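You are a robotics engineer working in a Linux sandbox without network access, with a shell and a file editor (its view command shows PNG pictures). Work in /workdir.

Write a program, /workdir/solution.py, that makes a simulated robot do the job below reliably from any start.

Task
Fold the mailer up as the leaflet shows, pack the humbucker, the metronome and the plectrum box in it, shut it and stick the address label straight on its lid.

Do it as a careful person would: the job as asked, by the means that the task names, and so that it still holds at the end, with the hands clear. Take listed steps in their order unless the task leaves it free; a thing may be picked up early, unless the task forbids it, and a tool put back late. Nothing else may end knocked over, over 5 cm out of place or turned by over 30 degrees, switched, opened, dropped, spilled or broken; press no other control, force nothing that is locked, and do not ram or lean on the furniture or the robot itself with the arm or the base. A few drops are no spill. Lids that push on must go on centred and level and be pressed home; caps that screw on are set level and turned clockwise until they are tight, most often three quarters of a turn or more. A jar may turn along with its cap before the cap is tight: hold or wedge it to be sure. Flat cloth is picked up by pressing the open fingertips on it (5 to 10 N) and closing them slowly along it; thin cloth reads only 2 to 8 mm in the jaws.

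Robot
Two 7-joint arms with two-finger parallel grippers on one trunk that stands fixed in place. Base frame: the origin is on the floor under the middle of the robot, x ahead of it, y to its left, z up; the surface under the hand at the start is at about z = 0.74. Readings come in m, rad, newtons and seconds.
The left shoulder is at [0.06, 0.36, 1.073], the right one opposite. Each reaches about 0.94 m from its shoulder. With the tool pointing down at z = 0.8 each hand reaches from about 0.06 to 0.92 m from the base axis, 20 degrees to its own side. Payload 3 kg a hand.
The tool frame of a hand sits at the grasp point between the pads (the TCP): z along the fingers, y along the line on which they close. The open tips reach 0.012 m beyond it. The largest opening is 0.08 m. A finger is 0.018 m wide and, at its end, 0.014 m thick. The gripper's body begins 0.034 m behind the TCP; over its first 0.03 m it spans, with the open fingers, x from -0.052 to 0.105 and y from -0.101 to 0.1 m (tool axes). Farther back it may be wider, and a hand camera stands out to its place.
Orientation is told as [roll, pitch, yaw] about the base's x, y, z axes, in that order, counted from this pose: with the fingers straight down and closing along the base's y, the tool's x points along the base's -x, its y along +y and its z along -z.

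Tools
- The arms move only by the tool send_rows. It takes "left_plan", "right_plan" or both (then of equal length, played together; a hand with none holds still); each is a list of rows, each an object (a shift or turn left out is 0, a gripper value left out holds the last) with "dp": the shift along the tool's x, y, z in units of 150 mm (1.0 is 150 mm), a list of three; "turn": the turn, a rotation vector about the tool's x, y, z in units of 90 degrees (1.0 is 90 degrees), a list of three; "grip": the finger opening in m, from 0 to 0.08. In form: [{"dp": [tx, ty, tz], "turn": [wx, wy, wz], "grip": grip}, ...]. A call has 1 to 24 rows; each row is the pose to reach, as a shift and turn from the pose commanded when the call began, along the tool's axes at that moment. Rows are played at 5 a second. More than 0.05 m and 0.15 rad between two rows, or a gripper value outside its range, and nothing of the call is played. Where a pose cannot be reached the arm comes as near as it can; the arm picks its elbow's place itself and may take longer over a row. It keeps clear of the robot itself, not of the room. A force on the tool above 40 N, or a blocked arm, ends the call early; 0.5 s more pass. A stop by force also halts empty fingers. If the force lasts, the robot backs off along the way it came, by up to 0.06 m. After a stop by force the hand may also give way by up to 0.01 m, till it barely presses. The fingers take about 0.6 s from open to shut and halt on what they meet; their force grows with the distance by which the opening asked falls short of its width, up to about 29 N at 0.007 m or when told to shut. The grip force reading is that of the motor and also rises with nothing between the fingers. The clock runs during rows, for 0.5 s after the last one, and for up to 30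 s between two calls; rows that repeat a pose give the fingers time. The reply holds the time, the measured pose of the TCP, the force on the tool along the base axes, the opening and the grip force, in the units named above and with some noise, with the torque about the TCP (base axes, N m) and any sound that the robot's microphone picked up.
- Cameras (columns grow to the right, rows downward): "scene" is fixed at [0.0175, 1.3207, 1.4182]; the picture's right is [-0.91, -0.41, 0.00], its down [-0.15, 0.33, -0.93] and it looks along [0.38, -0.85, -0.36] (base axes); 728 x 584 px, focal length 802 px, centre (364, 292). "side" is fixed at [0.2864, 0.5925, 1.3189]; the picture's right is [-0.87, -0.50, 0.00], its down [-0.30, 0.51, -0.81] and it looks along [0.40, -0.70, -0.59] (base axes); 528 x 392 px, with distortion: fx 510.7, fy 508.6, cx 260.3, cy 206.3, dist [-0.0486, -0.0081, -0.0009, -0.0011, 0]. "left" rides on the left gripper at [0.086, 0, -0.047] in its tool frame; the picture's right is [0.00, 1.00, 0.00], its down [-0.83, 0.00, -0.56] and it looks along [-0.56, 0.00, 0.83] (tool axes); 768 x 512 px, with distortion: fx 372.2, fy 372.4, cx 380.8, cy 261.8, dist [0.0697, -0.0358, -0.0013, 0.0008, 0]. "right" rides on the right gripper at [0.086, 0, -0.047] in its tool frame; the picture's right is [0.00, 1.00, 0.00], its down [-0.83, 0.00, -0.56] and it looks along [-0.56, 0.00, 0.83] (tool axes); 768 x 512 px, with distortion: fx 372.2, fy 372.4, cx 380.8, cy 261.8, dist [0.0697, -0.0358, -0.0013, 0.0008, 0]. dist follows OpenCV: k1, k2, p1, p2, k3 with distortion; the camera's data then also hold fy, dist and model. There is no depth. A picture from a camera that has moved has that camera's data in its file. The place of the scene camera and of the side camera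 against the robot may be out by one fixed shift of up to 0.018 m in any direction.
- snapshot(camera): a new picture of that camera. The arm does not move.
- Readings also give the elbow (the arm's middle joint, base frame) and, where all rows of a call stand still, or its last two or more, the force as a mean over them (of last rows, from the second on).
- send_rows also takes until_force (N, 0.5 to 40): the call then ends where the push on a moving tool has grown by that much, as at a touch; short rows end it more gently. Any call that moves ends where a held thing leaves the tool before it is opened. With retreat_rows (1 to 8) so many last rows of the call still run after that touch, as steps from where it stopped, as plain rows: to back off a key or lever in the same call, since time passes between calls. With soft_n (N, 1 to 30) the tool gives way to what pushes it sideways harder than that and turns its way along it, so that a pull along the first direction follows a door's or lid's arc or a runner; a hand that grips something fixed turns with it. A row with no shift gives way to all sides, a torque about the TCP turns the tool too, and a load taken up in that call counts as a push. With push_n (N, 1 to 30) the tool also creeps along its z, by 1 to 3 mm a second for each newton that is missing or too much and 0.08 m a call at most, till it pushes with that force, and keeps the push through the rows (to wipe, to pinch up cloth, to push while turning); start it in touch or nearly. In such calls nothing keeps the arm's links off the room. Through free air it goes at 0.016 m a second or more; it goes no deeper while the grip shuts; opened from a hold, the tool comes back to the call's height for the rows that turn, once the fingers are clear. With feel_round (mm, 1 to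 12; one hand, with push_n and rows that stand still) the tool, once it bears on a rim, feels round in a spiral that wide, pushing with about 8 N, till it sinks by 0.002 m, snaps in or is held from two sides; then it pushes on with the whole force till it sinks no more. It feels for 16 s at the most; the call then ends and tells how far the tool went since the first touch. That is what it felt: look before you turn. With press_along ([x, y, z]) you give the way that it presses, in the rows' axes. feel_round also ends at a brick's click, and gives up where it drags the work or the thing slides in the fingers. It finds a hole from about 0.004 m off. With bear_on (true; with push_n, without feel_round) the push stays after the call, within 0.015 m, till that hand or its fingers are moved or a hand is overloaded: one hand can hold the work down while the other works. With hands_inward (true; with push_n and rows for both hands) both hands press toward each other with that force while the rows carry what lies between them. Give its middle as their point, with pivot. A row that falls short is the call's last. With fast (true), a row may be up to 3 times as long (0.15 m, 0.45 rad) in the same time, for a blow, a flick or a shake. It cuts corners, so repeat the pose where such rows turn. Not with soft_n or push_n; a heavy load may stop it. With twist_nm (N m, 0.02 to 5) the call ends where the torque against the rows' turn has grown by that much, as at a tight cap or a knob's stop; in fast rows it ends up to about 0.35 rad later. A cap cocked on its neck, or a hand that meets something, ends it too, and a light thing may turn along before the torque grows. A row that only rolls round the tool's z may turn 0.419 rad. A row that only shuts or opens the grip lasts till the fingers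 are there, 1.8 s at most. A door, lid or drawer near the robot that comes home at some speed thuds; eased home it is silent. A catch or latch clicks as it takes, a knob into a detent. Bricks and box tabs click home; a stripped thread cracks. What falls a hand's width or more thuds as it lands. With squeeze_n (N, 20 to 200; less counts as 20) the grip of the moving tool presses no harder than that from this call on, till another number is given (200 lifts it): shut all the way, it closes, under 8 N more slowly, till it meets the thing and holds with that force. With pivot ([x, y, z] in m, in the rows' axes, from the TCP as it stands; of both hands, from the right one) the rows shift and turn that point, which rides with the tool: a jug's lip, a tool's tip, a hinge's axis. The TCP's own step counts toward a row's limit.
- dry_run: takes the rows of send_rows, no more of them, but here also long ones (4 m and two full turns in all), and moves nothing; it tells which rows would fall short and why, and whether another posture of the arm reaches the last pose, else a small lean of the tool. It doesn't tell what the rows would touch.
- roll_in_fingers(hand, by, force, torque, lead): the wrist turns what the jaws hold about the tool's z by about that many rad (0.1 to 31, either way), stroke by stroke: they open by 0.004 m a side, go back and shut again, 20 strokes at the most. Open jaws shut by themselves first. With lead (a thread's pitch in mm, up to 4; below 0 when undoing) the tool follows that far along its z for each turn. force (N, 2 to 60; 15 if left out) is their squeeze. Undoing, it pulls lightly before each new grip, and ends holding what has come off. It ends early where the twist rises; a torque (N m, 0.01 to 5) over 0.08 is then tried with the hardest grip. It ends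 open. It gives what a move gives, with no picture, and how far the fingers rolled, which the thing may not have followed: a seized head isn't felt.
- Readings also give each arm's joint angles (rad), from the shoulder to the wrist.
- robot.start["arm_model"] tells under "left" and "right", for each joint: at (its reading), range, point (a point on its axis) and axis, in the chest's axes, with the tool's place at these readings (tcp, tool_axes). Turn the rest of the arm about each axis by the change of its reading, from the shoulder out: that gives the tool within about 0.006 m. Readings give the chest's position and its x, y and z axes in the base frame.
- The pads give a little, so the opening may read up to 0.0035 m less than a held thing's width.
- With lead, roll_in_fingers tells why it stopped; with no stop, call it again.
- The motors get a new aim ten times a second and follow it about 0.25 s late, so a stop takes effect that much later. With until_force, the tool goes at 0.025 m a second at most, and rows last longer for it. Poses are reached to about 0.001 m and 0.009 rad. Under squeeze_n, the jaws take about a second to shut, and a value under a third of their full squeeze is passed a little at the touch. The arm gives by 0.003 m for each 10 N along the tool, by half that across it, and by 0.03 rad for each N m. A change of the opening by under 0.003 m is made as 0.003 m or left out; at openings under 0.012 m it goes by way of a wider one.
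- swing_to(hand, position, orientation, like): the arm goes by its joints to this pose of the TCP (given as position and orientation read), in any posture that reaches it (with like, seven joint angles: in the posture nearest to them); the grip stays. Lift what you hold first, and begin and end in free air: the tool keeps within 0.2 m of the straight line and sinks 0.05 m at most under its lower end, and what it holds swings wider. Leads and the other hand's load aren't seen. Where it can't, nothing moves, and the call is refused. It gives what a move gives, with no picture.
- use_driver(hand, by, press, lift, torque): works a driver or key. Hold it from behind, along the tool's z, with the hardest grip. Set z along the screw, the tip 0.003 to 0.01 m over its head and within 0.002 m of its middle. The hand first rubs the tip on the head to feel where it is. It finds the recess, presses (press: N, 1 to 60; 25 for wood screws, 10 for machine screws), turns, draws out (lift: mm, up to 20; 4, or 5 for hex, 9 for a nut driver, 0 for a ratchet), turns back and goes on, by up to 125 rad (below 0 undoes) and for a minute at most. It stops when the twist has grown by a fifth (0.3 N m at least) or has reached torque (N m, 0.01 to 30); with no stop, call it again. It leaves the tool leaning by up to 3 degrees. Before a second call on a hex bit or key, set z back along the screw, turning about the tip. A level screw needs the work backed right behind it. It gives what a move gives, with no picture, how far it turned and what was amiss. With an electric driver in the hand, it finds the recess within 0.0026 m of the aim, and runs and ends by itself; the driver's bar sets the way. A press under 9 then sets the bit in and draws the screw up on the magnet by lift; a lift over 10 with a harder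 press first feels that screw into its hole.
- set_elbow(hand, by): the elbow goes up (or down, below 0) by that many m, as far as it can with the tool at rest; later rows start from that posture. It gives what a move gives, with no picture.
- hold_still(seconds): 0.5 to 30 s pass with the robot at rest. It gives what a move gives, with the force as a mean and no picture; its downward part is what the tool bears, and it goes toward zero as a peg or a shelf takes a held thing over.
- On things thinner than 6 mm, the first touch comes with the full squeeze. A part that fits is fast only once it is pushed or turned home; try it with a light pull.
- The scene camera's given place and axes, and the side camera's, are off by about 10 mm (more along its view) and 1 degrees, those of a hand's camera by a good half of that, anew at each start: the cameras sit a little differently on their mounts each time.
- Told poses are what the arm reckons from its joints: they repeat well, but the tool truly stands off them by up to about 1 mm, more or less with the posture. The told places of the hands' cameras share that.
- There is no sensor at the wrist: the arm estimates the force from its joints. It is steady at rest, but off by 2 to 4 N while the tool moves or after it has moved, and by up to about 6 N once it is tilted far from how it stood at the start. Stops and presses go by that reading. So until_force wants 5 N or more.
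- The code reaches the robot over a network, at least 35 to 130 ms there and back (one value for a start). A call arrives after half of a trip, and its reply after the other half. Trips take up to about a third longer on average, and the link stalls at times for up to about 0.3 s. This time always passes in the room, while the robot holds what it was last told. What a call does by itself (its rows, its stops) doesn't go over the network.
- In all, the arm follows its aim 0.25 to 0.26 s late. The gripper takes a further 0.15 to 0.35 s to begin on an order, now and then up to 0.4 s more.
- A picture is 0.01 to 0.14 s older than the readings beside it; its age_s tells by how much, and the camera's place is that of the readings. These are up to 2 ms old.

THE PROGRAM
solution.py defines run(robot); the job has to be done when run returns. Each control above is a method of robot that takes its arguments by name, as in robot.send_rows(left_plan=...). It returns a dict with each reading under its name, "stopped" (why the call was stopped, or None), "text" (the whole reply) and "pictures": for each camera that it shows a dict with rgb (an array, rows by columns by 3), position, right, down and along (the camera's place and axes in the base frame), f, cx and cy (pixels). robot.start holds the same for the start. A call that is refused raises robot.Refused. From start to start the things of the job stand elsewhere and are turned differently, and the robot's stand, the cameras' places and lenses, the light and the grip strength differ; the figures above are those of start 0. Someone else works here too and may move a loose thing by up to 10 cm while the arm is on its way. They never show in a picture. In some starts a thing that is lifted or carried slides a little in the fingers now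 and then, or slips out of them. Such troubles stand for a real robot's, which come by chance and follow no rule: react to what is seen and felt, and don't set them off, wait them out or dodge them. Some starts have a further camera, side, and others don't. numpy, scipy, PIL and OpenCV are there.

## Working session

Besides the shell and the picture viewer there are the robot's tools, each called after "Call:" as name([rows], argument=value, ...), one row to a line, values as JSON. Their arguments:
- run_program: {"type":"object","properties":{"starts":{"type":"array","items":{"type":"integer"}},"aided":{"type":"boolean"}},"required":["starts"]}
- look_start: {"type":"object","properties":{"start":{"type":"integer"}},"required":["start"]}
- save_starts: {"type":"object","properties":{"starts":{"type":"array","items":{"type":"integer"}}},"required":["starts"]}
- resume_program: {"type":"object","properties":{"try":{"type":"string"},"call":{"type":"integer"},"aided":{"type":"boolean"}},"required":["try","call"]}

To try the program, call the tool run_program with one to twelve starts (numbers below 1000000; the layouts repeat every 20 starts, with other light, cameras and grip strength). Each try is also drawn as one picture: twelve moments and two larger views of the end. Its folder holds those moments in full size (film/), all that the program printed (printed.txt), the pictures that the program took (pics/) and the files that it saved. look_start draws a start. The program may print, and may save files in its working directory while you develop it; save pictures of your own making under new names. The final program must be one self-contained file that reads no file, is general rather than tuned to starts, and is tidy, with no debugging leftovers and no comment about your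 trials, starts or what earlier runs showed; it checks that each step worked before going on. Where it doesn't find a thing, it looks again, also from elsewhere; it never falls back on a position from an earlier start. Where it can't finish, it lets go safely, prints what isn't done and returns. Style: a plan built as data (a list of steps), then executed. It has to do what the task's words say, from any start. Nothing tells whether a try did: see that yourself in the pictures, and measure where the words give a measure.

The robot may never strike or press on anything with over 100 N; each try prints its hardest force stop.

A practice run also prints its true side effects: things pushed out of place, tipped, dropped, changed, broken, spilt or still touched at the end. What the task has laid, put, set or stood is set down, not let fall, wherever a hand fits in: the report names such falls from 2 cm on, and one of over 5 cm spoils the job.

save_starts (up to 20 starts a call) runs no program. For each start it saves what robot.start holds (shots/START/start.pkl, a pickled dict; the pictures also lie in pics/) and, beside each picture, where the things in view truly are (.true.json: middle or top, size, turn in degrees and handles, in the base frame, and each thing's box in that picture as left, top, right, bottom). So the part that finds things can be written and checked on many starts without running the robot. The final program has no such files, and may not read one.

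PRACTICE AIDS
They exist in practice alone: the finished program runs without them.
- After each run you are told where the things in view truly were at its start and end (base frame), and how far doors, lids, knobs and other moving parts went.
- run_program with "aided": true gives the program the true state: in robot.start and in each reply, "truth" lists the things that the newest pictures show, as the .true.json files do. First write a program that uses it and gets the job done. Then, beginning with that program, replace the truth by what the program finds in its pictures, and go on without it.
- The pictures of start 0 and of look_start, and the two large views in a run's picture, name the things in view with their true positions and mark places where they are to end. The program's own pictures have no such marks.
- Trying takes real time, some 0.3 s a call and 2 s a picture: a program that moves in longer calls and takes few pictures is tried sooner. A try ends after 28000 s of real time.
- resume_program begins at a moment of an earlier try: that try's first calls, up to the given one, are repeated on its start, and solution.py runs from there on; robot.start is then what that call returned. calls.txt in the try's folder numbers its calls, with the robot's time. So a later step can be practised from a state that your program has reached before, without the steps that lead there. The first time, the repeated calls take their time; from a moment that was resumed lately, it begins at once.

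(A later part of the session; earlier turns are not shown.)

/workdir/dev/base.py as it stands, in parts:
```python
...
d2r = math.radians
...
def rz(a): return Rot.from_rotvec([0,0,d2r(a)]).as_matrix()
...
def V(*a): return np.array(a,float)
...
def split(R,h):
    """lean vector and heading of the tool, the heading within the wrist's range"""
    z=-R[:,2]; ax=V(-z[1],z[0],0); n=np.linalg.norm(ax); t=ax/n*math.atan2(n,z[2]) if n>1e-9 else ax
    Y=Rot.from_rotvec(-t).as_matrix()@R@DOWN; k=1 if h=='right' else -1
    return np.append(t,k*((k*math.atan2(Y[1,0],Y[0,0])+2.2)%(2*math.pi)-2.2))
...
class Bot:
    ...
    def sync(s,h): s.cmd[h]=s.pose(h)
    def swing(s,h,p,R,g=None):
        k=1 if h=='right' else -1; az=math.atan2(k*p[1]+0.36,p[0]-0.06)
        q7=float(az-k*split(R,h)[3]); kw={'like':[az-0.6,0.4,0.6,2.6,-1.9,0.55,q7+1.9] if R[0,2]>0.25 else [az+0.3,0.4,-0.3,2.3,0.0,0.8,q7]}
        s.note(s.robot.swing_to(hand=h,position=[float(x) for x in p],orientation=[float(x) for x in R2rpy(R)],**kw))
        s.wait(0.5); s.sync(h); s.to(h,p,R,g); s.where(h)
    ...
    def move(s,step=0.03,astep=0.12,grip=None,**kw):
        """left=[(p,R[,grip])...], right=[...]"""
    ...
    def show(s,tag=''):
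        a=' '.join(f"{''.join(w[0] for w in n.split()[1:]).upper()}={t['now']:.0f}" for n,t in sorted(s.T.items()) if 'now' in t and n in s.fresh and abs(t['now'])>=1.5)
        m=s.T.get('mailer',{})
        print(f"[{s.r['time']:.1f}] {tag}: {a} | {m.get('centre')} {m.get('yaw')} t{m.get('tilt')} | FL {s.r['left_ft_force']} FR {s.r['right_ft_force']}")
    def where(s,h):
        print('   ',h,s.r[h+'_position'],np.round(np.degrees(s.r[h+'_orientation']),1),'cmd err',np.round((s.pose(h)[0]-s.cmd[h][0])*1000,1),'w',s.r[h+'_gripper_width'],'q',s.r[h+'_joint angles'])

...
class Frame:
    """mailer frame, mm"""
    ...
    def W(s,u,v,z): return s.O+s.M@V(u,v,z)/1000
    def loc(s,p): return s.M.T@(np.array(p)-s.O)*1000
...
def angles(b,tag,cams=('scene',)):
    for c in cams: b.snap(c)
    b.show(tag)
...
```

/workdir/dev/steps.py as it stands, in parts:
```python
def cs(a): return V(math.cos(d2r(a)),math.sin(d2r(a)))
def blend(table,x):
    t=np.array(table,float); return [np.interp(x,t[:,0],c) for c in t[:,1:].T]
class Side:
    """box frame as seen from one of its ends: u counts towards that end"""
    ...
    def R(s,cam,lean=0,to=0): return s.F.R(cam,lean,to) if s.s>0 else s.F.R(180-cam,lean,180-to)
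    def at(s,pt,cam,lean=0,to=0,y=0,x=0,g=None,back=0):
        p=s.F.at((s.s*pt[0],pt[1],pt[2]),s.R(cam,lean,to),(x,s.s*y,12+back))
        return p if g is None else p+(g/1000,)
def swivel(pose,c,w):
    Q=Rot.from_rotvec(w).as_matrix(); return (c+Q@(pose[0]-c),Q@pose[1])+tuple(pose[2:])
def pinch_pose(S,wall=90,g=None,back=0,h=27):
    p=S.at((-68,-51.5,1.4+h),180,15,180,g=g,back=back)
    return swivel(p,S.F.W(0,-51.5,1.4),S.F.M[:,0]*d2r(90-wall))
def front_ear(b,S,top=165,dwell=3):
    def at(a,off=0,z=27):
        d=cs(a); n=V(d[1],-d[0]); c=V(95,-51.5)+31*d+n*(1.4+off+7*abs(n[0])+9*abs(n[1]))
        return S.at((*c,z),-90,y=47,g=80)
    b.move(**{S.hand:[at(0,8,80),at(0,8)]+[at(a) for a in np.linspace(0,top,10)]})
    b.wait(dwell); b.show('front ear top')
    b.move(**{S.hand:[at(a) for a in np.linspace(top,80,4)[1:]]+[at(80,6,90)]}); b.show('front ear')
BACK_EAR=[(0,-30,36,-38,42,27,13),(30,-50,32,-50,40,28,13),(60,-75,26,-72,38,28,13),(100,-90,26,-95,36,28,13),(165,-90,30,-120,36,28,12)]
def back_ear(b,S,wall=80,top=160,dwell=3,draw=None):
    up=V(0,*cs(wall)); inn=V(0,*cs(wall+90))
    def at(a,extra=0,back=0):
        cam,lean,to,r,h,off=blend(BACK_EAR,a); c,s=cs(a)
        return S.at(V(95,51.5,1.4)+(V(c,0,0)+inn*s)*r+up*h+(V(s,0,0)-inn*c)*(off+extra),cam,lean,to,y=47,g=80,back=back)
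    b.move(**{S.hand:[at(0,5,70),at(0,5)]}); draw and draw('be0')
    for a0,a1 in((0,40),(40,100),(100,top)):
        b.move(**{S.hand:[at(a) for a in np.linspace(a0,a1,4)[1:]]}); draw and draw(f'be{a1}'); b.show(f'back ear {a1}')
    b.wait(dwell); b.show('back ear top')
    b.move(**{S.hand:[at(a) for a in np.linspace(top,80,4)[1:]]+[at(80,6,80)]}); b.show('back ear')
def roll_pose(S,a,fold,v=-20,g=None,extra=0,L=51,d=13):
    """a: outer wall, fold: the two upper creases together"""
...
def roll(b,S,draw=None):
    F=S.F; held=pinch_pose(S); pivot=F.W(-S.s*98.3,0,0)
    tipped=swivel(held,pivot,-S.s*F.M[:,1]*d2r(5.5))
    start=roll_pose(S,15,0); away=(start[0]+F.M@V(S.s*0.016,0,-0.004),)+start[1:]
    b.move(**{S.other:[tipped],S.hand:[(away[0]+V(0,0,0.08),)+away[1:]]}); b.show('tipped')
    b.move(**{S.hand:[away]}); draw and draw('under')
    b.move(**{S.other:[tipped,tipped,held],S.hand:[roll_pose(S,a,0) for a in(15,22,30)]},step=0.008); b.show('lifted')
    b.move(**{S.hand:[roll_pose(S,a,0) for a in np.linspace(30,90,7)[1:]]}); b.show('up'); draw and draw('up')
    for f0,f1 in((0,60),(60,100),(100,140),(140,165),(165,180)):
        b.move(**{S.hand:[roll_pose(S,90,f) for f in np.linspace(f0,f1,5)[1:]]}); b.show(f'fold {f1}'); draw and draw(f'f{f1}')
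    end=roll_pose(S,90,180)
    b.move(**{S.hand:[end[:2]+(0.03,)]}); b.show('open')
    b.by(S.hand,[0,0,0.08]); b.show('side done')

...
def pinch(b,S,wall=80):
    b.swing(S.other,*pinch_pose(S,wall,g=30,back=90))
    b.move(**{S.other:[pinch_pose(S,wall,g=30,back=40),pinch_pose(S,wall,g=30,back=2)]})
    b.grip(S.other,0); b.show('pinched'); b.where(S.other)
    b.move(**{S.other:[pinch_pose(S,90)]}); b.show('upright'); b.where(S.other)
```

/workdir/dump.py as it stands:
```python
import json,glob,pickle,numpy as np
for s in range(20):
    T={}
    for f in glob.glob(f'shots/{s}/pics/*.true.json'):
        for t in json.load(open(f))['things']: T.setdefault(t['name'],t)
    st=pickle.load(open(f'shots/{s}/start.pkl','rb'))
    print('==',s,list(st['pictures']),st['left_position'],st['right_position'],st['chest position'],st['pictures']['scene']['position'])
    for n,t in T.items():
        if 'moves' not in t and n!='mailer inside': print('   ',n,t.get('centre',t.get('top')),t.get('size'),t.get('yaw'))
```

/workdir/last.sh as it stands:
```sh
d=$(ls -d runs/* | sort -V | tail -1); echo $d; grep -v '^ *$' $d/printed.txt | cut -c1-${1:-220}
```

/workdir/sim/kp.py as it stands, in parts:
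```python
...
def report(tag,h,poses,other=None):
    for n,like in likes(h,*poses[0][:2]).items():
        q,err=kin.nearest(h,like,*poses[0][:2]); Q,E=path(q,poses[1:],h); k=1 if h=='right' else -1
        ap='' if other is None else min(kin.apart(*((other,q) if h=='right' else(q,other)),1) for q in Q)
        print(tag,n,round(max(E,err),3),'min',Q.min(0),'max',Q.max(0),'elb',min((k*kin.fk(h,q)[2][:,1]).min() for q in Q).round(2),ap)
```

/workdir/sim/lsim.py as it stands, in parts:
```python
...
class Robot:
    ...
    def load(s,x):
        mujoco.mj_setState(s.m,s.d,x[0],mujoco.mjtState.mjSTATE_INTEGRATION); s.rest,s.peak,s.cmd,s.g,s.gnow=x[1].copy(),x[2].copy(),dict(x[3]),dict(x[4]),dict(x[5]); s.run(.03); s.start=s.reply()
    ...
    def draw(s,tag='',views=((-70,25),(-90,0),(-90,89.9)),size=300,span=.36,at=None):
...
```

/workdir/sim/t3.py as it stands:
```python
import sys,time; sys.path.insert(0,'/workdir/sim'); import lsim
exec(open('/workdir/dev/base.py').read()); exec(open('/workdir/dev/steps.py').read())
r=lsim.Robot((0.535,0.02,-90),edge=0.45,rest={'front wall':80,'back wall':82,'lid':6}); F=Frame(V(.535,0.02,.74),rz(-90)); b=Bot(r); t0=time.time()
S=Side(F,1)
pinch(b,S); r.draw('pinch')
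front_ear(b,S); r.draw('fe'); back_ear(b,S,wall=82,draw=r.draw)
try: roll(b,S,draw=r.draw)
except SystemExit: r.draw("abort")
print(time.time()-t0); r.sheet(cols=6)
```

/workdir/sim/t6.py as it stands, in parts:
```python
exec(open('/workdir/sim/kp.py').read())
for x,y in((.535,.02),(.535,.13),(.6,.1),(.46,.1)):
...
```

View /workdir/runs/029_start1/film.png

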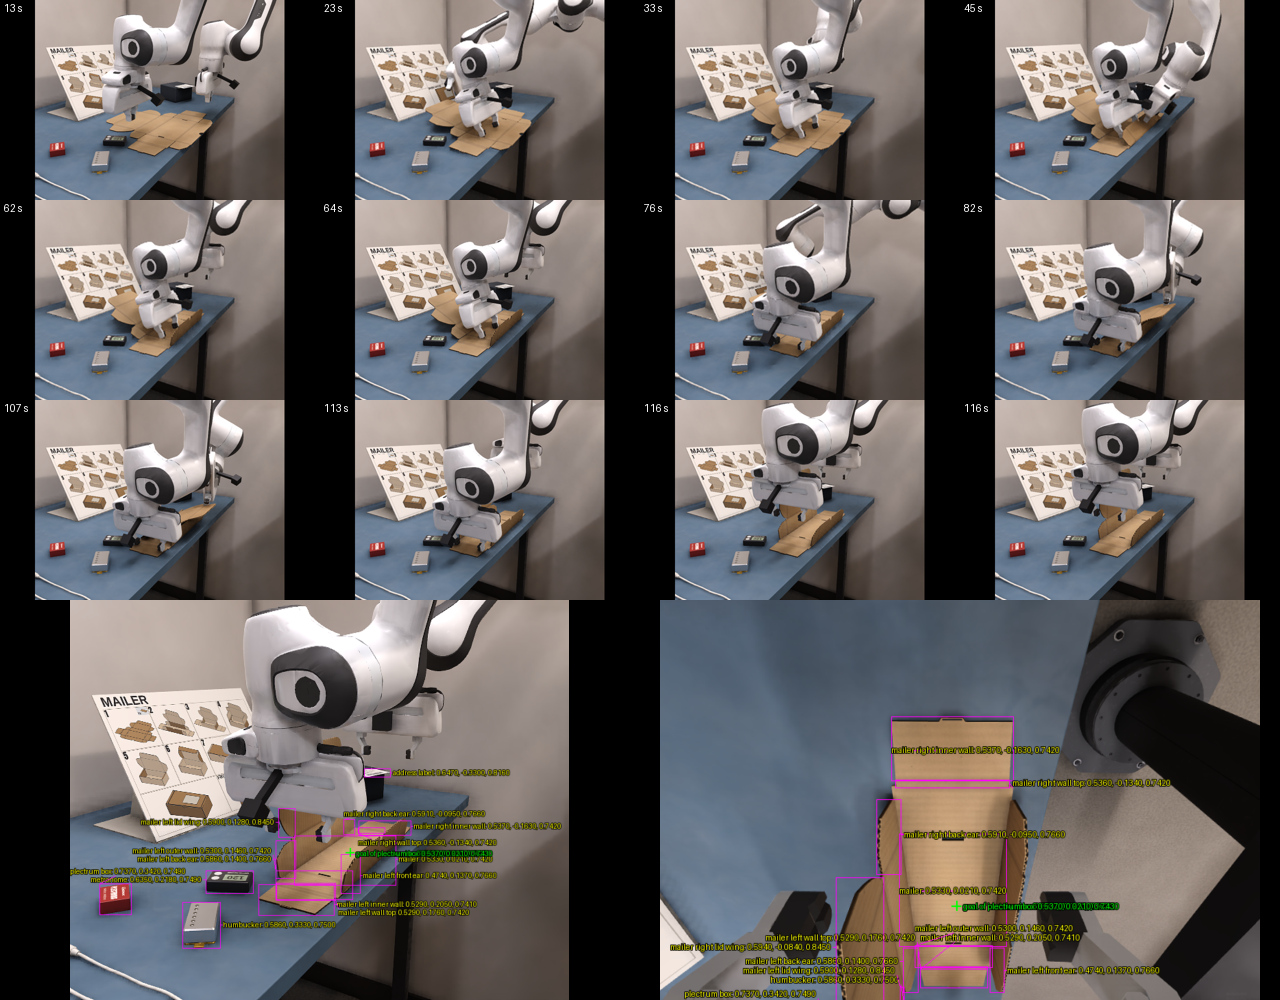

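```bash
cd /workdir; python - <<'E'
import json
for t in json.load(open('shots/1/pics/000_scene.true.json'))['things']: print({k:v for k,v in t.items() if k not in('box',)})
E
python dump.py | grep -E '==|mailer|feeder|label|hum|metro|plec' | cut -c1-110 | awk '{printf "%s |", $0} /==/{print ""}' | head -0
```

```text
{'name': 'mailer', 'centre': [0.521, -0.018, 0.741], 'size': [0.196, 0.103, 0.003], 'yaw': -91.0, 'tilt': 0, 'foot_top_z': [0.74, 0.743]}
{'name': 'humbucker', 'centre': [0.586, 0.333, 0.75], 'size': [0.084, 0.038, 0.021], 'yaw': 125.0, 'tilt': 0, 'foot_top_z': [0.74, 0.761]}
{'name': 'mailer inside', 'top': [0.525, -0.018, 0.743], 'size': [0.152, 0.076], 'yaw': -91.0}
{'name': 'metronome', 'centre': [0.635, 0.217, 0.749], 'size': [0.064, 0.04, 0.018], 'yaw': 26.0, 'tilt': 0, 'foot_top_z': [0.74, 0.758]}
{'name': 'plectrum box', 'centre': [0.737, 0.342, 0.749], 'size': [0.05, 0.038, 0.018], 'yaw': 141.0, 'tilt': 0, 'foot_top_z': [0.74, 0.758]}
{'name': 'address label', 'centre': [0.647, -0.33, 0.816], 'size': [0.08, 0.06, 0.0], 'yaw': -109.0, 'tilt': 0, 'foot_top_z': [0.815, 0.816]}
{'name': 'power lead', 'centre': [0.575, 0.472, 0.742], 'corners': [[0.495, 0.485, 0.742], [0.499, 0.456, 0.742], [0.666, 0.451, 0.745], [0.666, 0.493, 0.745]], 'top_z': 0.745}
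{'name': 'power plug', 'centre': [0.687, 0.451, 0.745], 'size': [0.011, 0.011, 0.045], 'yaw': 90.0, 'tilt': 90, 'foot_top_z': [0.74, 0.751]}
{'name': 'power plug', 'centre': [0.687, 0.493, 0.745], 'size': [0.011, 0.011, 0.045], 'yaw': 90.0, 'tilt': 90, 'foot_top_z': [0.74, 0.751]}
{'name': 'patch lead', 'centre': [0.573, 0.558, 0.743], 'corners': [[0.498, 0.547, 0.743], [0.66, 0.537, 0.746], [0.66, 0.579, 0.746], [0.501, 0.573, 0.742]], 'top_z': 0.746}
{'name': 'patch plug', 'centre': [0.694, 0.537, 0.746], 'size': [0.013, 0.013, 0.071], 'yaw': 90.0, 'tilt': 90, 'foot_top_z': [0.74, 0.753]}
{'name': 'mailer right back ear', 'centre': [0.594, -0.137, 0.741], 'handles': [[0.59, -0.154, 0.741]], 'moves': 'turns', 'axis': [-1.0, 0.03, 0.0], 'pivot': [0.597, -0.115, 0.741], 'now': 0.0, 'shut_open': [90.0, 0.0]}
{'name': 'mailer right wall top', 'centre': [0.517, -0.172, 0.741], 'moves': 'turns', 'axis': [-1.0, 0.03, 0.0], 'pivot': [0.517, -0.169, 0.741], 'now': 0.0, 'shut_open': [90.0, 0.0]}
{'name': 'mailer right inner wall', 'centre': [0.516, -0.201, 0.741], 'handles': [[0.516, -0.22, 0.741]], 'moves': 'turns', 'axis': [-1.0, 0.03, 0.0], 'pivot': [0.517, -0.176, 0.741], 'now': 0.0, 'shut_open': [90.0, 0.0]}
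{'name': 'mailer right lid wing', 'centre': [0.673, -0.128, 0.741], 'handles': [[0.684, -0.145, 0.741]], 'moves': 'turns', 'axis': [-1.0, 0.03, 0.0], 'pivot': [0.671, -0.109, 0.741], 'now': 0.0, 'shut_open': [90.0, 0.0]}
{'name': 'patch plug', 'centre': [0.694, 0.579, 0.746], 'size': [0.013, 0.013, 0.071], 'yaw': 90.0, 'tilt': 90, 'foot_top_z': [0.74, 0.753]}
```

```bash
cd /workdir; python - <<'E'
import re
s=open('dev/base.py').read()
s=s.replace("""    def swing(s,h,p,R,g=None):
        k=1 if h=='right' else -1; az=math.atan2(k*p[1]+0.36,p[0]-0.06)
        q7=float(az-k*split(R,h)[3]); kw={'like':[az-0.6,0.4,0.6,2.6,-1.9,0.55,q7+1.9] if R[0,2]>0.25 else [az+0.3,0.4,-0.3,2.3,0.0,0.8,q7]}
""","""    def swing(s,h,p,R,g=None,fam=None):
        k=1 if h=='right' else -1; az=math.atan2(k*p[1]+0.36,p[0]-0.06)
        q7=float(az-k*split(R,h)[3]); fam=fam or ('B' if R[0,2]>0.25 else 'N')
        kw={'like':{'B':[az-0.6,0.4,0.6,2.6,-1.9,0.55,q7+1.9],'N':[az+0.3,0.4,-0.3,2.3,0.0,0.8,q7],'C':[az+.9,.5,-.7,2.4,1.7,.4,q7-1.7]}[fam]}
""")
open('dev/base.py','w').write(s)
s=open('dev/steps.py').read()
s=s.replace("""def pinch_pose(S,wall=90,g=None,back=0,h=27):
    p=S.at((-68,-51.5,1.4+h),180,15,180,g=g,back=back)
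    return swivel(p,S.F.W(0,-51.5,1.4),S.F.M[:,0]*d2r(90-wall))""","""def pinch_pose(S,wall=90,g=None,back=0,h=27,down=0):
    p=S.at((-68,-51.5,1.4+h-down),180,15,180,g=g,back=back)
    return swivel(p,S.F.W(0,-51.5,1.4),S.F.M[:,0]*d2r(90-wall))""")
s=s.replace("""    b.move(**{S.other:[pinch_pose(S,90)]}); b.show('upright'); b.where(S.other)""","""    b.move(**{S.other:[pinch_pose(S,90),pinch_pose(S,90,down=6)]}); b.show('upright'); b.where(S.other)""")
s=s.replace("""    b.move(**{S.hand:[at(0,5,70),at(0,5)]}); draw and draw('be0')""","""    b.swing(S.hand,*at(0,5,110),fam='C'); b.move(**{S.hand:[at(0,5,70),at(0,5)]}); draw and draw('be0')""")
s=s.replace("""    b.move(**{S.hand:[at(a) for a in np.linspace(top,80,4)[1:]]+[at(80,6,80)]}); b.show('back ear')""","""    b.move(**{S.hand:[at(a) for a in np.linspace(top,80,4)[1:]]+[at(80,6,80)]}); b.show('back ear')
    b.swing(S.hand,*S.at((200,-20,130),-90,10,0,g=0))""")
s=s.replace("d2r(5.5))","d2r(9))").replace("start=roll_pose(S,15,0); away=(start[0]+F.M@V(S.s*0.016,0,-0.004),)+start[1:]","start=roll_pose(S,19,0); away=(start[0]+F.M@V(S.s*0.022,0,-0.003),)+start[1:]")
s=s.replace("b.move(**{S.other:[tipped,tipped,held],S.hand:[roll_pose(S,a,0) for a in(15,22,30)]},step=0.008)","b.move(**{S.other:[tipped,tipped,held,pinch_pose(S,down=6)],S.hand:[roll_pose(S,a,0) for a in(19,27,32,32)]},step=0.008)")
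open('dev/steps.py','w').write(s)
E
python sim/t3.py 2>&1 | cut -c1-220
```

```text
    left [0.4616, 0.1144, 0.8649] [ 10.4 -14.8 -92.8] cmd err [-0.1  0.  -0.1] w 0.0303 q [0.674, 0.143, -0.034, 2.604, 0.846, 0.15, -1.778]
[4.6] pinched: BW=82 FW=80 L=6 | [0.5347, 0.0201, 0.7418] -90.1 t0 | FL [0.1, -0.0, -0.2] FR [0.0, 0.0, 0.0]
    left [0.4764, 0.0916, 0.7813] [ 10.4 -14.8 -92.8] cmd err [-0.1 -0.  -0. ] w 0.0026 q [0.509, 0.464, 0.198, 2.384, 1.267, 0.01, -2.188]
[5.4] upright: BW=82 FW=90 L=6 | [0.5348, 0.02, 0.7415] -90.1 t0 | FL [-0.7, 4.4, 19.8] FR [0.0, 0.0, 0.0]
    left [0.4835, 0.0915, 0.7809] [ -0.2 -15.1 -90.1] cmd err [-0.   0.4  6.9] w 0.0026 q [0.644, 0.465, -0.029, 2.355, 0.942, 0.279, -1.859]
[10.4] front ear top: BW=82 FW=90 L=6 RFE=160 | [0.5338, 0.02, 0.7415] -90.4 t0 | FL [-2.3, 1.5, 16.8] FR [1.8, -1.0, 0.6]
[11.9] front ear: BW=82 FW=90 L=6 RFE=84 | [0.5338, 0.02, 0.7415] -90.3 t0 | FL [-1.5, 1.7, 15.4] FR [0.0, 0.0, 0.0]
    right [0.6039, -0.198, 0.8683] [ -5.9 -35.7  62. ] cmd err [ 0.  -0.   0.1] w 0.08 q [1.033, 0.441, -0.757, 2.272, 1.705, 0.583, -2.177]
   !! t=17.2 {('left:body', 'lid'): np.float64(0.1)}
[17.2] back ear 40: BW=84 FW=90 L=6 RBE=36 RFE=84 | [0.5343, 0.0201, 0.7416] -90.2 t0 | FL [-1.2, -3.0, 9.2] FR [0.4, -1.5, 0.2]
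[18.9] back ear 100: BW=83 FW=90 L=6 RBE=92 RFE=84 | [0.5347, 0.0204, 0.7415] -89.9 t0 | FL [-1.3, 3.2, 11.7] FR [0.4, -1.9, -0.5]
   ?? t=19.7 {'right q6': -0.56, 'apart': 0.012}
[19.7] back ear 160: BW=75 FW=90 L=6 RBE=148 RFE=84 | [0.5367, 0.0218, 0.7415] -88.6 t0 | FL [-1.2, 1.6, 10.1] FR [-1.1, -1.4, 1.1]
[20.3] back ear top: BW=74 FW=90 L=6 RBE=145 RFE=84 | [0.5372, 0.0221, 0.7414] -88.2 t0 | FL [-3.6, 1.1, 12.0] FR [-0.8, -1.6, 0.5]
   ?? t=22.0 {'right q5': 2.77}
[22.0] back ear: BW=82 FW=90 L=6 RBE=77 RFE=84 | [0.5349, 0.0205, 0.7415] -89.7 t0 | FL [-1.3, 0.8, 9.0] FR [0.0, 0.0, 0.0]
    right [0.5149, -0.1821, 0.8817] [10.   0.1 -0. ] cmd err [-0.1 -0.  -0.1] w 0.0218 q [0.59, 0.147, -0.227, 2.464, 0.411, 0.509, 0.01]
[25.5] tipped: BW=82 FW=90 LIW=2 LOW=3 LWT=3 L=6 RBE=77 RFE=84 | [0.535, 0.0225, 0.7585] -90.1 t7 | FL [-0.4, -0.5, 1.0] FR [0.0, 0.0, 0.0]
[28.4] lifted: BW=81 FW=90 L=6 RBE=77 RFE=84 RIW=5 ROW=25 RWT=6 | [0.535, 0.02, 0.7415] -90.0 t0 | FL [-0.9, 0.6, 8.9] FR [-0.4, -0.9, -0.7]
[29.8] up: BW=80 FW=90 L=6 RBE=88 RFE=89 RIW=6 ROW=84 RWT=8 | [0.5348, 0.0202, 0.7415] -89.9 t0 | FL [-1.2, -0.9, 5.1] FR [0.1, -1.5, 0.0]
[30.9] fold 60: BW=81 FW=90 L=6 RBE=89 RFE=89 RIW=13 ROW=90 RWT=44 | [0.5347, 0.0202, 0.7415] -89.9 t0 | FL [-1.4, 0.4, 6.3] FR [-0.1, -0.4, 3.1]
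[31.9] fold 100: BW=81 FW=90 L=6 RBE=93 RFE=90 RIW=31 ROW=90 RWT=65 | [0.5346, 0.0202, 0.7415] -89.9 t0 | FL [-1.5, 0.5, 5.9] FR [-0.2, -1.2, 3.4]
[33.0] fold 140: BW=82 FW=90 L=6 RBE=89 RFE=89 RIW=58 ROW=87 RWT=80 | [0.5346, 0.0202, 0.7415] -90.0 t0 | FL [-1.4, 0.4, 5.6] FR [-0.1, 1.2, 3.4]
[34.0] fold 165: BW=83 FW=90 L=6 RBE=89 RFE=89 RIW=83 ROW=88 RWT=81 | [0.5346, 0.0204, 0.7415] -90.0 t0 | FL [-1.3, 0.9, 4.7] FR [-0.1, -1.2, 4.5]
[35.1] fold 180: BW=83 FW=90 L=6 RBE=89 RFE=89 RIW=105 ROW=89 RWT=72 | [0.5345, 0.0204, 0.7415] -90.0 t0 | FL [-1.6, 1.2, 5.1] FR [-0.6, 2.6, 8.5]
[35.6] open: BW=83 FW=90 L=6 RBE=89 RFE=89 RIW=94 ROW=88 RWT=71 | [0.5345, 0.0202, 0.7415] -90.1 t0 | FL [-1.0, -0.0, 5.3] FR [-0.0, 2.9, 0.6]
[36.4] side done: BW=81 FW=90 L=6 RBE=77 RFE=85 RIW=52 ROW=46 RWT=40 | [0.5345, 0.0194, 0.7415] -90.2 t0 | FL [-1.0, -1.3, 4.0] FR [0.0, 0.0, 0.0]
9.745748043060303
```

```bash
cd /workdir; cat > /tmp/k1.py <<'E'
exec(open('/workdir/sim/kp.py').read())
for x,y,s in((.535,.02,1),(.535,.13,1),(.535,.02,-1),(.58,.05,1),(.58,.05,-1)):
    F=Frame(V(x,y,.74),rz(-90)); S=Side(F,s)
    print(x,y,s)
    P=[pinch_pose(S,80,back=90),pinch_pose(S,80),pinch_pose(S,90),swivel(pinch_pose(S),F.W(-s*98.3,0,0),-s*F.M[:,1]*d2r(9))]
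    report('pinch',S.other,P)
E
python /tmp/k1.py
```

```text
0.535 0.02 1
pinch N 0.0 min [ 0.45  0.18 -0.03  2.36  0.9   0.   -2.19] max [ 0.66  0.47  0.21  2.58  1.26  0.33 -1.82] elb -0.36 
pinch A 0.0 min [ 1.    0.22 -0.57  2.32  1.13  0.23 -2.31] max [ 1.24  0.51 -0.41  2.55  1.55  0.53 -1.98] elb -0.36 
pinch B 0.0 min [-0.9   0.69  0.94  2.32 -1.63  0.4  -0.37] max [-0.63  1.02  1.21  2.52 -1.27  0.52  0.03] elb -0.55 
pinch C 0.0 min [ 1.34  0.36 -1.01  2.31  1.33  0.39 -2.3 ] max [ 1.68  0.66 -0.79  2.52  1.67  0.73 -2.08] elb -0.36 
0.535 0.13 1
pinch N 0.0 min [ 0.48  0.08 -0.19  2.47  1.05  0.17 -2.63] max [ 0.61  0.39 -0.07  2.69  1.56  0.47 -2.16] elb -0.36 
pinch A 0.0 min [ 0.97  0.12 -0.76  2.45  1.15  0.27 -2.61] max [ 1.19  0.48 -0.59  2.67  1.66  0.65 -2.25] elb -0.36 
pinch B 0.0 min [-1.33  0.78  1.01  2.44 -1.68  0.44 -0.63] max [-1.02  1.06  1.32  2.65 -1.28  0.57 -0.21] elb -0.61 
pinch C 0.0 min [ 1.06  0.14 -0.88  2.44  1.19  0.29 -2.61] max [ 1.32  0.52 -0.69  2.67  1.68  0.7  -2.28] elb -0.36 
0.535 0.02 -1
pinch N 0.0 min [ 0.35  0.22  0.06  2.32  0.74 -0.04 -2.01] max [ 0.64  0.5   0.29  2.54  1.07  0.25 -1.62] elb -0.36 
pinch A 0.0 min [ 0.98  0.26 -0.51  2.27  1.07  0.21 -2.17] max [ 1.24  0.54 -0.33  2.49  1.45  0.49 -1.85] elb -0.36 
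pinch B 0.0 min [-0.75  0.68  0.91  2.26 -1.59  0.38 -0.3 ] max [-0.49  1.01  1.16  2.46 -1.25  0.52  0.08] elb -0.52 
pinch C 0.0 min [ 1.4   0.43 -1.    2.24  1.33  0.42 -2.2 ] max [ 1.73  0.7  -0.78  2.46  1.63  0.72 -1.99] elb -0.36 
0.58 0.05 1
pinch N 0.0 min [ 0.35  0.22 -0.04  2.29  0.81  0.06 -2.12] max [ 0.54  0.49  0.17  2.51  1.06  0.38 -1.84] elb -0.36 
pinch A 0.0 min [ 0.86  0.27 -0.55  2.25  1.08  0.3  -2.3 ] max [ 1.09  0.55 -0.39  2.47  1.42  0.58 -2.02] elb -0.36 
pinch B 0.0 min [-0.96  0.78  0.95  2.24 -1.53  0.43 -0.54] max [-0.71  1.09  1.2   2.44 -1.2   0.59 -0.17] elb -0.57 
pinch C 0.0 min [ 1.21  0.43 -1.    2.22  1.31  0.48 -2.33] max [ 1.53  0.71 -0.78  2.44  1.6   0.79 -2.11] elb -0.36 
0.58 0.05 -1
pinch N 0.0 min [ 0.27  0.32  0.07  2.16  0.52  0.04 -1.75] max [ 0.59  0.58  0.35  2.39  0.75  0.31 -1.44] elb -0.36 
pinch A 0.0 min [ 0.86  0.36 -0.43  2.1   0.95  0.22 -2.02] max [ 1.13  0.61 -0.24  2.33  1.23  0.49 -1.74] elb -0.36 
pinch B 0.0 min [-0.62  0.78  0.9   2.08 -1.46  0.45 -0.38] max [-0.41  1.1   1.11  2.29 -1.18  0.59 -0.05] elb -0.51 
pinch C 0.0 min [ 1.33  0.57 -0.96  2.07  1.31  0.53 -2.1 ] max [ 1.64  0.8  -0.76  2.29  1.53  0.77 -1.9 ] elb -0.36 
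```

```bash
cd /workdir; sed -i "s/b.swing(S.other,\*pinch_pose(S,wall,g=30,back=90))/b.swing(S.other,*pinch_pose(S,wall,g=30,back=90),fam='C')/" dev/steps.py; python sim/t3.py 2>&1 | grep -E '\?\?|!!|abort' | cut -c1-200
cat > dev/e17.py <<'E'
def run_(robot):
    b=Bot(robot); t0=time.time()
    F=Frame(V(0.533,0.021,0.74),rz(-89)); S=Side(F,1)
    pinch(b,S); angles(b,'pinch',('scene','right'))
    front_ear(b,S); angles(b,'fe',('right',))
    back_ear(b,S,wall=82); angles(b,'be',('right','left'))
    roll(b,S,draw=lambda t: angles(b,t,('left',)))
    angles(b,'end',('right','left','scene'))
    print('real',time.time()-t0)
E
cat dev/base.py dev/steps.py dev/e17.py > solution.py
```

```text
   !! t=17.2 {('left:body', 'lid'): np.float64(0.1)}
   ?? t=19.7 {'right q6': -0.56, 'apart': 0.004}
   ?? t=22.0 {'right q5': 2.77}
```

Call:
resume_program(try="029_start1", call=52, aided=true)

```text
start 1: the program ran to its end; ended at 152 s after 20 calls; force stops 0; side effects: po mailer front is still touched; picture: runs/030_start1/film.png
truly, at the start (base frame, m): mailer middle [0.521, -0.018, 0.741], turned -91.0 degrees; humbucker middle [0.586, 0.333, 0.75], turned 125.0 degrees; mailer inside top [0.525, -0.018, 0.743], turned -91.0 degrees; metronome middle [0.635, 0.217, 0.749], turned 26.0 degrees; plectrum box middle [0.737, 0.342, 0.749], turned 141.0 degrees; address label middle [0.647, -0.33, 0.816], turned -109.0 degrees; power lead middle [0.575, 0.472, 0.742]; power plug middle [0.687, 0.451, 0.745], turned 90.0 degrees; power plug middle [0.687, 0.493, 0.745], turned 90.0 degrees; patch lead middle [0.573, 0.558, 0.743]; patch plug middle [0.694, 0.537, 0.746], turned 90.0 degrees; mailer right back ear middle [0.594, -0.137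, 0.741], turned to 0.0 degrees (shut 90.0, open 0.0); mailer right wall top middle [0.517, -0.172, 0.741], turned to 0.0 degrees (shut 90.0, open 0.0); mailer right inner wall middle [0.516, -0.201, 0.741], turned to 0.0 degrees (shut 90.0, open 0.0); mailer right lid wing middle [0.673, -0.128, 0.741], turned to 0.0 degrees (shut 90.0, open 0.0); patch plug middle [0.694, 0.579, 0.746], turned 90.0 degrees
truly, at the end (base frame, m): mailer middle [0.536, 0.017, 0.742], turned -89.0 degrees; humbucker middle [0.586, 0.333, 0.75], turned 125.0 degrees; mailer inside top [0.54, 0.018, 0.743], turned -89.0 degrees; metronome middle [0.635, 0.218, 0.749], turned 26.0 degrees; plectrum box middle [0.737, 0.342, 0.749], turned 141.0 degrees; address label middle [0.647, -0.33, 0.816], turned -109.0 degrees; mailer left front ear middle [0.481, 0.134, 0.767], turned to -1.0 degrees (shut 90.0, open 0.0); mailer right wall top middle [0.539, -0.137, 0.742], turned to 0.0 degrees (shut 90.0, open 0.0); mailer right outer wall middle [0.538, -0.107, 0.742], turned to 0.1 degrees (shut 90.0, open 0.0); mailer right inner wall middle [0.539, -0.166, 0.742], turned to -0.1 degrees (shut 90.0, open 0.0); mailer right back ear middle [0.601, -0.098, 0.764], turned to -1.4 degrees (shut 90.0, open 0.0); mailer right front ear middle [0.508, -0.075, 0.767], turned to 98.0 degrees (shut 90.0, open 0.0); mailer front wall middle [0.484, 0.016, 0.768], turned to 89.6 degrees (shut 90.0, open 0.0); mailer left outer wall middle [0.533, 0.142, 0.742], turned to 0.2 degrees (shut 90.0, open 0.0); mailer left wall top middle [0.532, 0.172, 0.742], turned to -0.6 degrees (shut 90.0, open 0.0); mailer right lid wing middle [0.631, -0.087, 0.836], turned to 0.0 degrees (shut 90.0, open 0.0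)
truly, parts that move: mailer right back ear turns from 90 (shut) to 0 (open) degrees: 0 at the start, -4.8 to 0 on the way, -1.4 at the end; mailer right wall top turns from 90 (shut) to 0 (open) degrees: 0 at the start, 0 to 0 on the way, 0 at the end; mailer right inner wall turns from 90 (shut) to 0 (open) degrees: 0 at the start, -0.1 to 0 on the way, -0.1 at the end; mailer right lid wing turns from 90 (shut) to 0 (open) degrees: 0 at the start, 0 to 0 on the way, 0 at the end; mailer front wall turns from 90 (shut) to 0 (open) degrees: 80.6 at the start, 79.5 to 90.2 on the way, 89.6 at the end; mailer left outer wall turns from 90 (shut) to 0 (open) degrees: 0.1 at the start, -0.2 to 0.2 on the way, 0.2 at the end; mailer left front ear turns from 90 (shut) to 0 (open) degrees: -1.1 at the start, -1.1 to -1 on the way, -1 at the end; mailer back wall turns from 90 (shut) to 0 (open) degrees: 26.8 at the start, 26.8 to 81.7 on the way, 79.7 at the end
```

```bash
cd /workdir; ./last.sh 260
```

```text
runs/030_start1
    left [0.4581, 0.1142, 0.8649] [ 10.8 -14.8 -91.7] cmd err [ 0.   0.1 -0.1] w 0.0302 q [1.461, 0.215, -0.784, 2.571, 1.155, 0.25, -1.97]
[124.7] pinched: BW=81 FW=80 L=8 | [0.534, 0.018, 0.742] -89.0 t0 | FL [-0.2, 1.1, 1.1] FR [-0.4, -0.8, 0.7]
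    left [0.4737, 0.0915, 0.781] [ 10.8 -14.8 -91.6] cmd err [ 0.5 -0.1 -0.3] w 0.0027 q [1.302, 0.548, -0.583, 2.356, 1.627, 0.33, -2.313]
[125.8] upright: BW=80 FW=90 L=8 | [0.534, 0.017, 0.742] -89.0 t0 | FL [-4.7, 2.5, 25.0] FR [-0.6, -0.4, 0.7]
    left [0.4816, 0.0912, 0.7815] [  0.4 -15.2 -89.2] cmd err [1.3 0.  7.5] w 0.0027 q [1.257, 0.555, -0.63, 2.325, 1.309, 0.525, -2.042]
[125.8] pinch: BW=80 FW=90 L=8 | [0.534, 0.017, 0.742] -89.0 t0 | FL [-4.7, 2.5, 25.0] FR [-0.6, -0.4, 0.7]
[136.8] front ear top: FW=90 RFE=171 | [0.536, 0.018, 0.742] -89.0 t0 | FL [-3.2, 1.6, 23.3] FR [-0.3, -0.6, 0.4]
[138.5] front ear: FW=90 RFE=98 | [0.536, 0.018, 0.742] -89.0 t0 | FL [-2.1, 2.2, 22.4] FR [-0.3, 0.6, 0.6]
[138.5] fe: FW=90 RFE=98 | [0.536, 0.018, 0.742] -89.0 t0 | FL [-2.1, 2.2, 22.4] FR [-0.3, 0.6, 0.6]
    right [0.6061, -0.1961, 0.8685] [ -6.1 -35.4  63.3] cmd err [ 0.4 -0.3  0.3] w 0.0796 q [0.983, 0.431, -0.705, 2.26, 1.672, 0.571, -2.18]
[147.8] back ear 40: FW=90 RFE=98 | [0.536, 0.018, 0.742] -89.0 t0 | FL [-2.6, 1.3, 22.7] FR [-2.1, 0.4, 0.5]
   >> ['right hand out of reach, approached as far as the arm can: row 7 (row 7: the arm would meet the other arm; short by 0.003 m and 0.035 rad)']
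    left [0.4821, 0.0914, 0.781] [  0.5 -15.5 -89.1] cmd err [1.8 0.2 7. ] w 0.0027 q [1.251, 0.555, -0.625, 2.323, 1.318, 0.522, -2.051]
    right [0.5501, -0.1301, 0.7865] [ -2.1 -26.    3.2] cmd err [ 2.1 -3.3 -0.5] w 0.0796 q [0.899, 0.702, -0.353, 1.892, 2.878, -0.23, -2.276]
[151.5] abort: FW=90 RFE=98 | [0.536, 0.017, 0.742] -89.0 t0 | FL [-2.3, 0.5, 22.7] FR [0.8, -0.6, 0.1]
```

View /workdir/runs/030_start1/film.png

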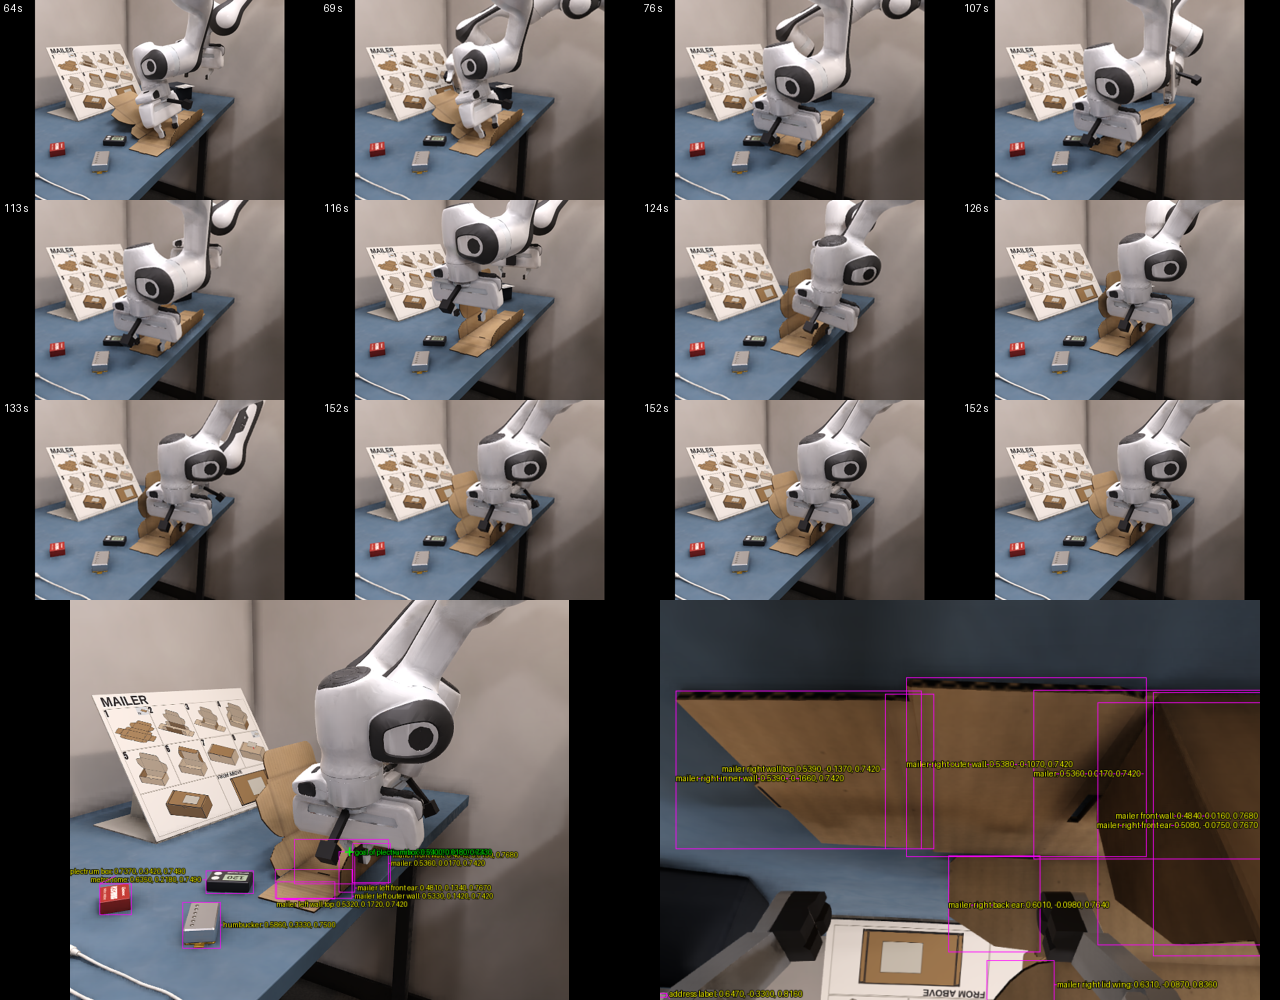

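```bash
cd /workdir; ls runs/030_start1/pics runs/030_start1/film; tail -22 runs/030_start1/calls.txt; cat > /tmp/k2.py <<'E'
exec(open('/workdir/sim/kp.py').read())
F=Frame(V(0.533,0.021,0.74),rz(-89)); S=Side(F,1); G=Frame(V(0.536,0.018,0.74),rz(-89))
wall=82
up=V(0,*cs(wall)); inn=V(0,*cs(wall+90))
def at(a,extra=0,back=0):
    cam,lean,to,r,h,off=blend(BACK_EAR,a); c,s=cs(a)
    return S.at(V(95,51.5,1.4)+(V(c,0,0)+inn*s)*r+up*h+(V(s,0,0)-inn*c)*(off+extra),cam,lean,to,y=47,g=80,back=back)
for a,e,bk in((0,5,110),(0,5,70),(0,5,0),(13,0,0),(27,0,0),(40,0,0),(60,0,0)):
    p,R,g=at(a,e,bk)
    print(a,p,[G.loc(p+R@V(x,y,12)/1000).round(0) for x in(-9,9) for y in(40,54)])
E
python /tmp/k2.py
```

```text
runs/030_start1/film:
00_64s.png
01_69s.png
02_76s.png
03_107s.png
04_113s.png
05_116s.png
06_124s.png
07_126s.png
08_133s.png
09_152s.png
10_152s.png
11_152s.png

runs/030_start1/pics:
071_scene.json
071_scene.png
079_scene.json
079_scene.png
080_right.json
080_right.png
086_right.json
086_right.png
095_scene.json
095_scene.png
51 116.4 s snapshot
52 116.4 s snapshot
53 119.9 s swing_to
54 121.0 s hold_still
55 122.2 s send_rows
56 123.5 s send_rows
57 124.7 s send_rows
58 125.8 s send_rows
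59 125.8 s snapshot
60 125.9 s snapshot
61 132.0 s send_rows
62 133.3 s send_rows
63 136.8 s hold_still
64 138.5 s send_rows
65 138.6 s snapshot
66 142.8 s swing_to
67 143.8 s hold_still
68 144.5 s send_rows
69 146.1 s send_rows
70 147.8 s send_rows
71 151.5 s send_rows
72 151.6 s snapshot
0 [ 0.61 -0.2   0.87] [array([182.,  40., 120.]), array([175.,  28., 119.]), array([195.,  33., 110.]), array([188.,  21., 109.])]
0 [ 0.62 -0.18  0.84] [array([164.,  54.,  88.]), array([156.,  42.,  87.]), array([176.,  47.,  78.]), array([169.,  35.,  76.])]
0 [ 0.64 -0.14  0.78] [array([131.,  80.,  31.]), array([124.,  68.,  30.]), array([144.,  73.,  21.]), array([137.,  61.,  20.])]
13 [ 0.63 -0.15  0.78] [array([134.,  66.,  33.]), array([125.,  55.,  33.]), array([145.,  57.,  23.]), array([136.,  46.,  23.])]
27 [ 0.61 -0.15  0.78] [array([134.,  56.,  35.]), array([123.,  47.,  35.]), array([144.,  45.,  25.]), array([134.,  36.,  25.])]
40 [ 0.6  -0.15  0.78] [array([132.,  48.,  36.]), array([120.,  40.,  36.]), array([140.,  34.,  27.]), array([129.,  27.,  27.])]
60 [ 0.57 -0.15  0.78] [array([127.,  36.,  37.]), array([113.,  32.,  37.]), array([131.,  20.,  29.]), array([118.,  17.,  29.])]
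```

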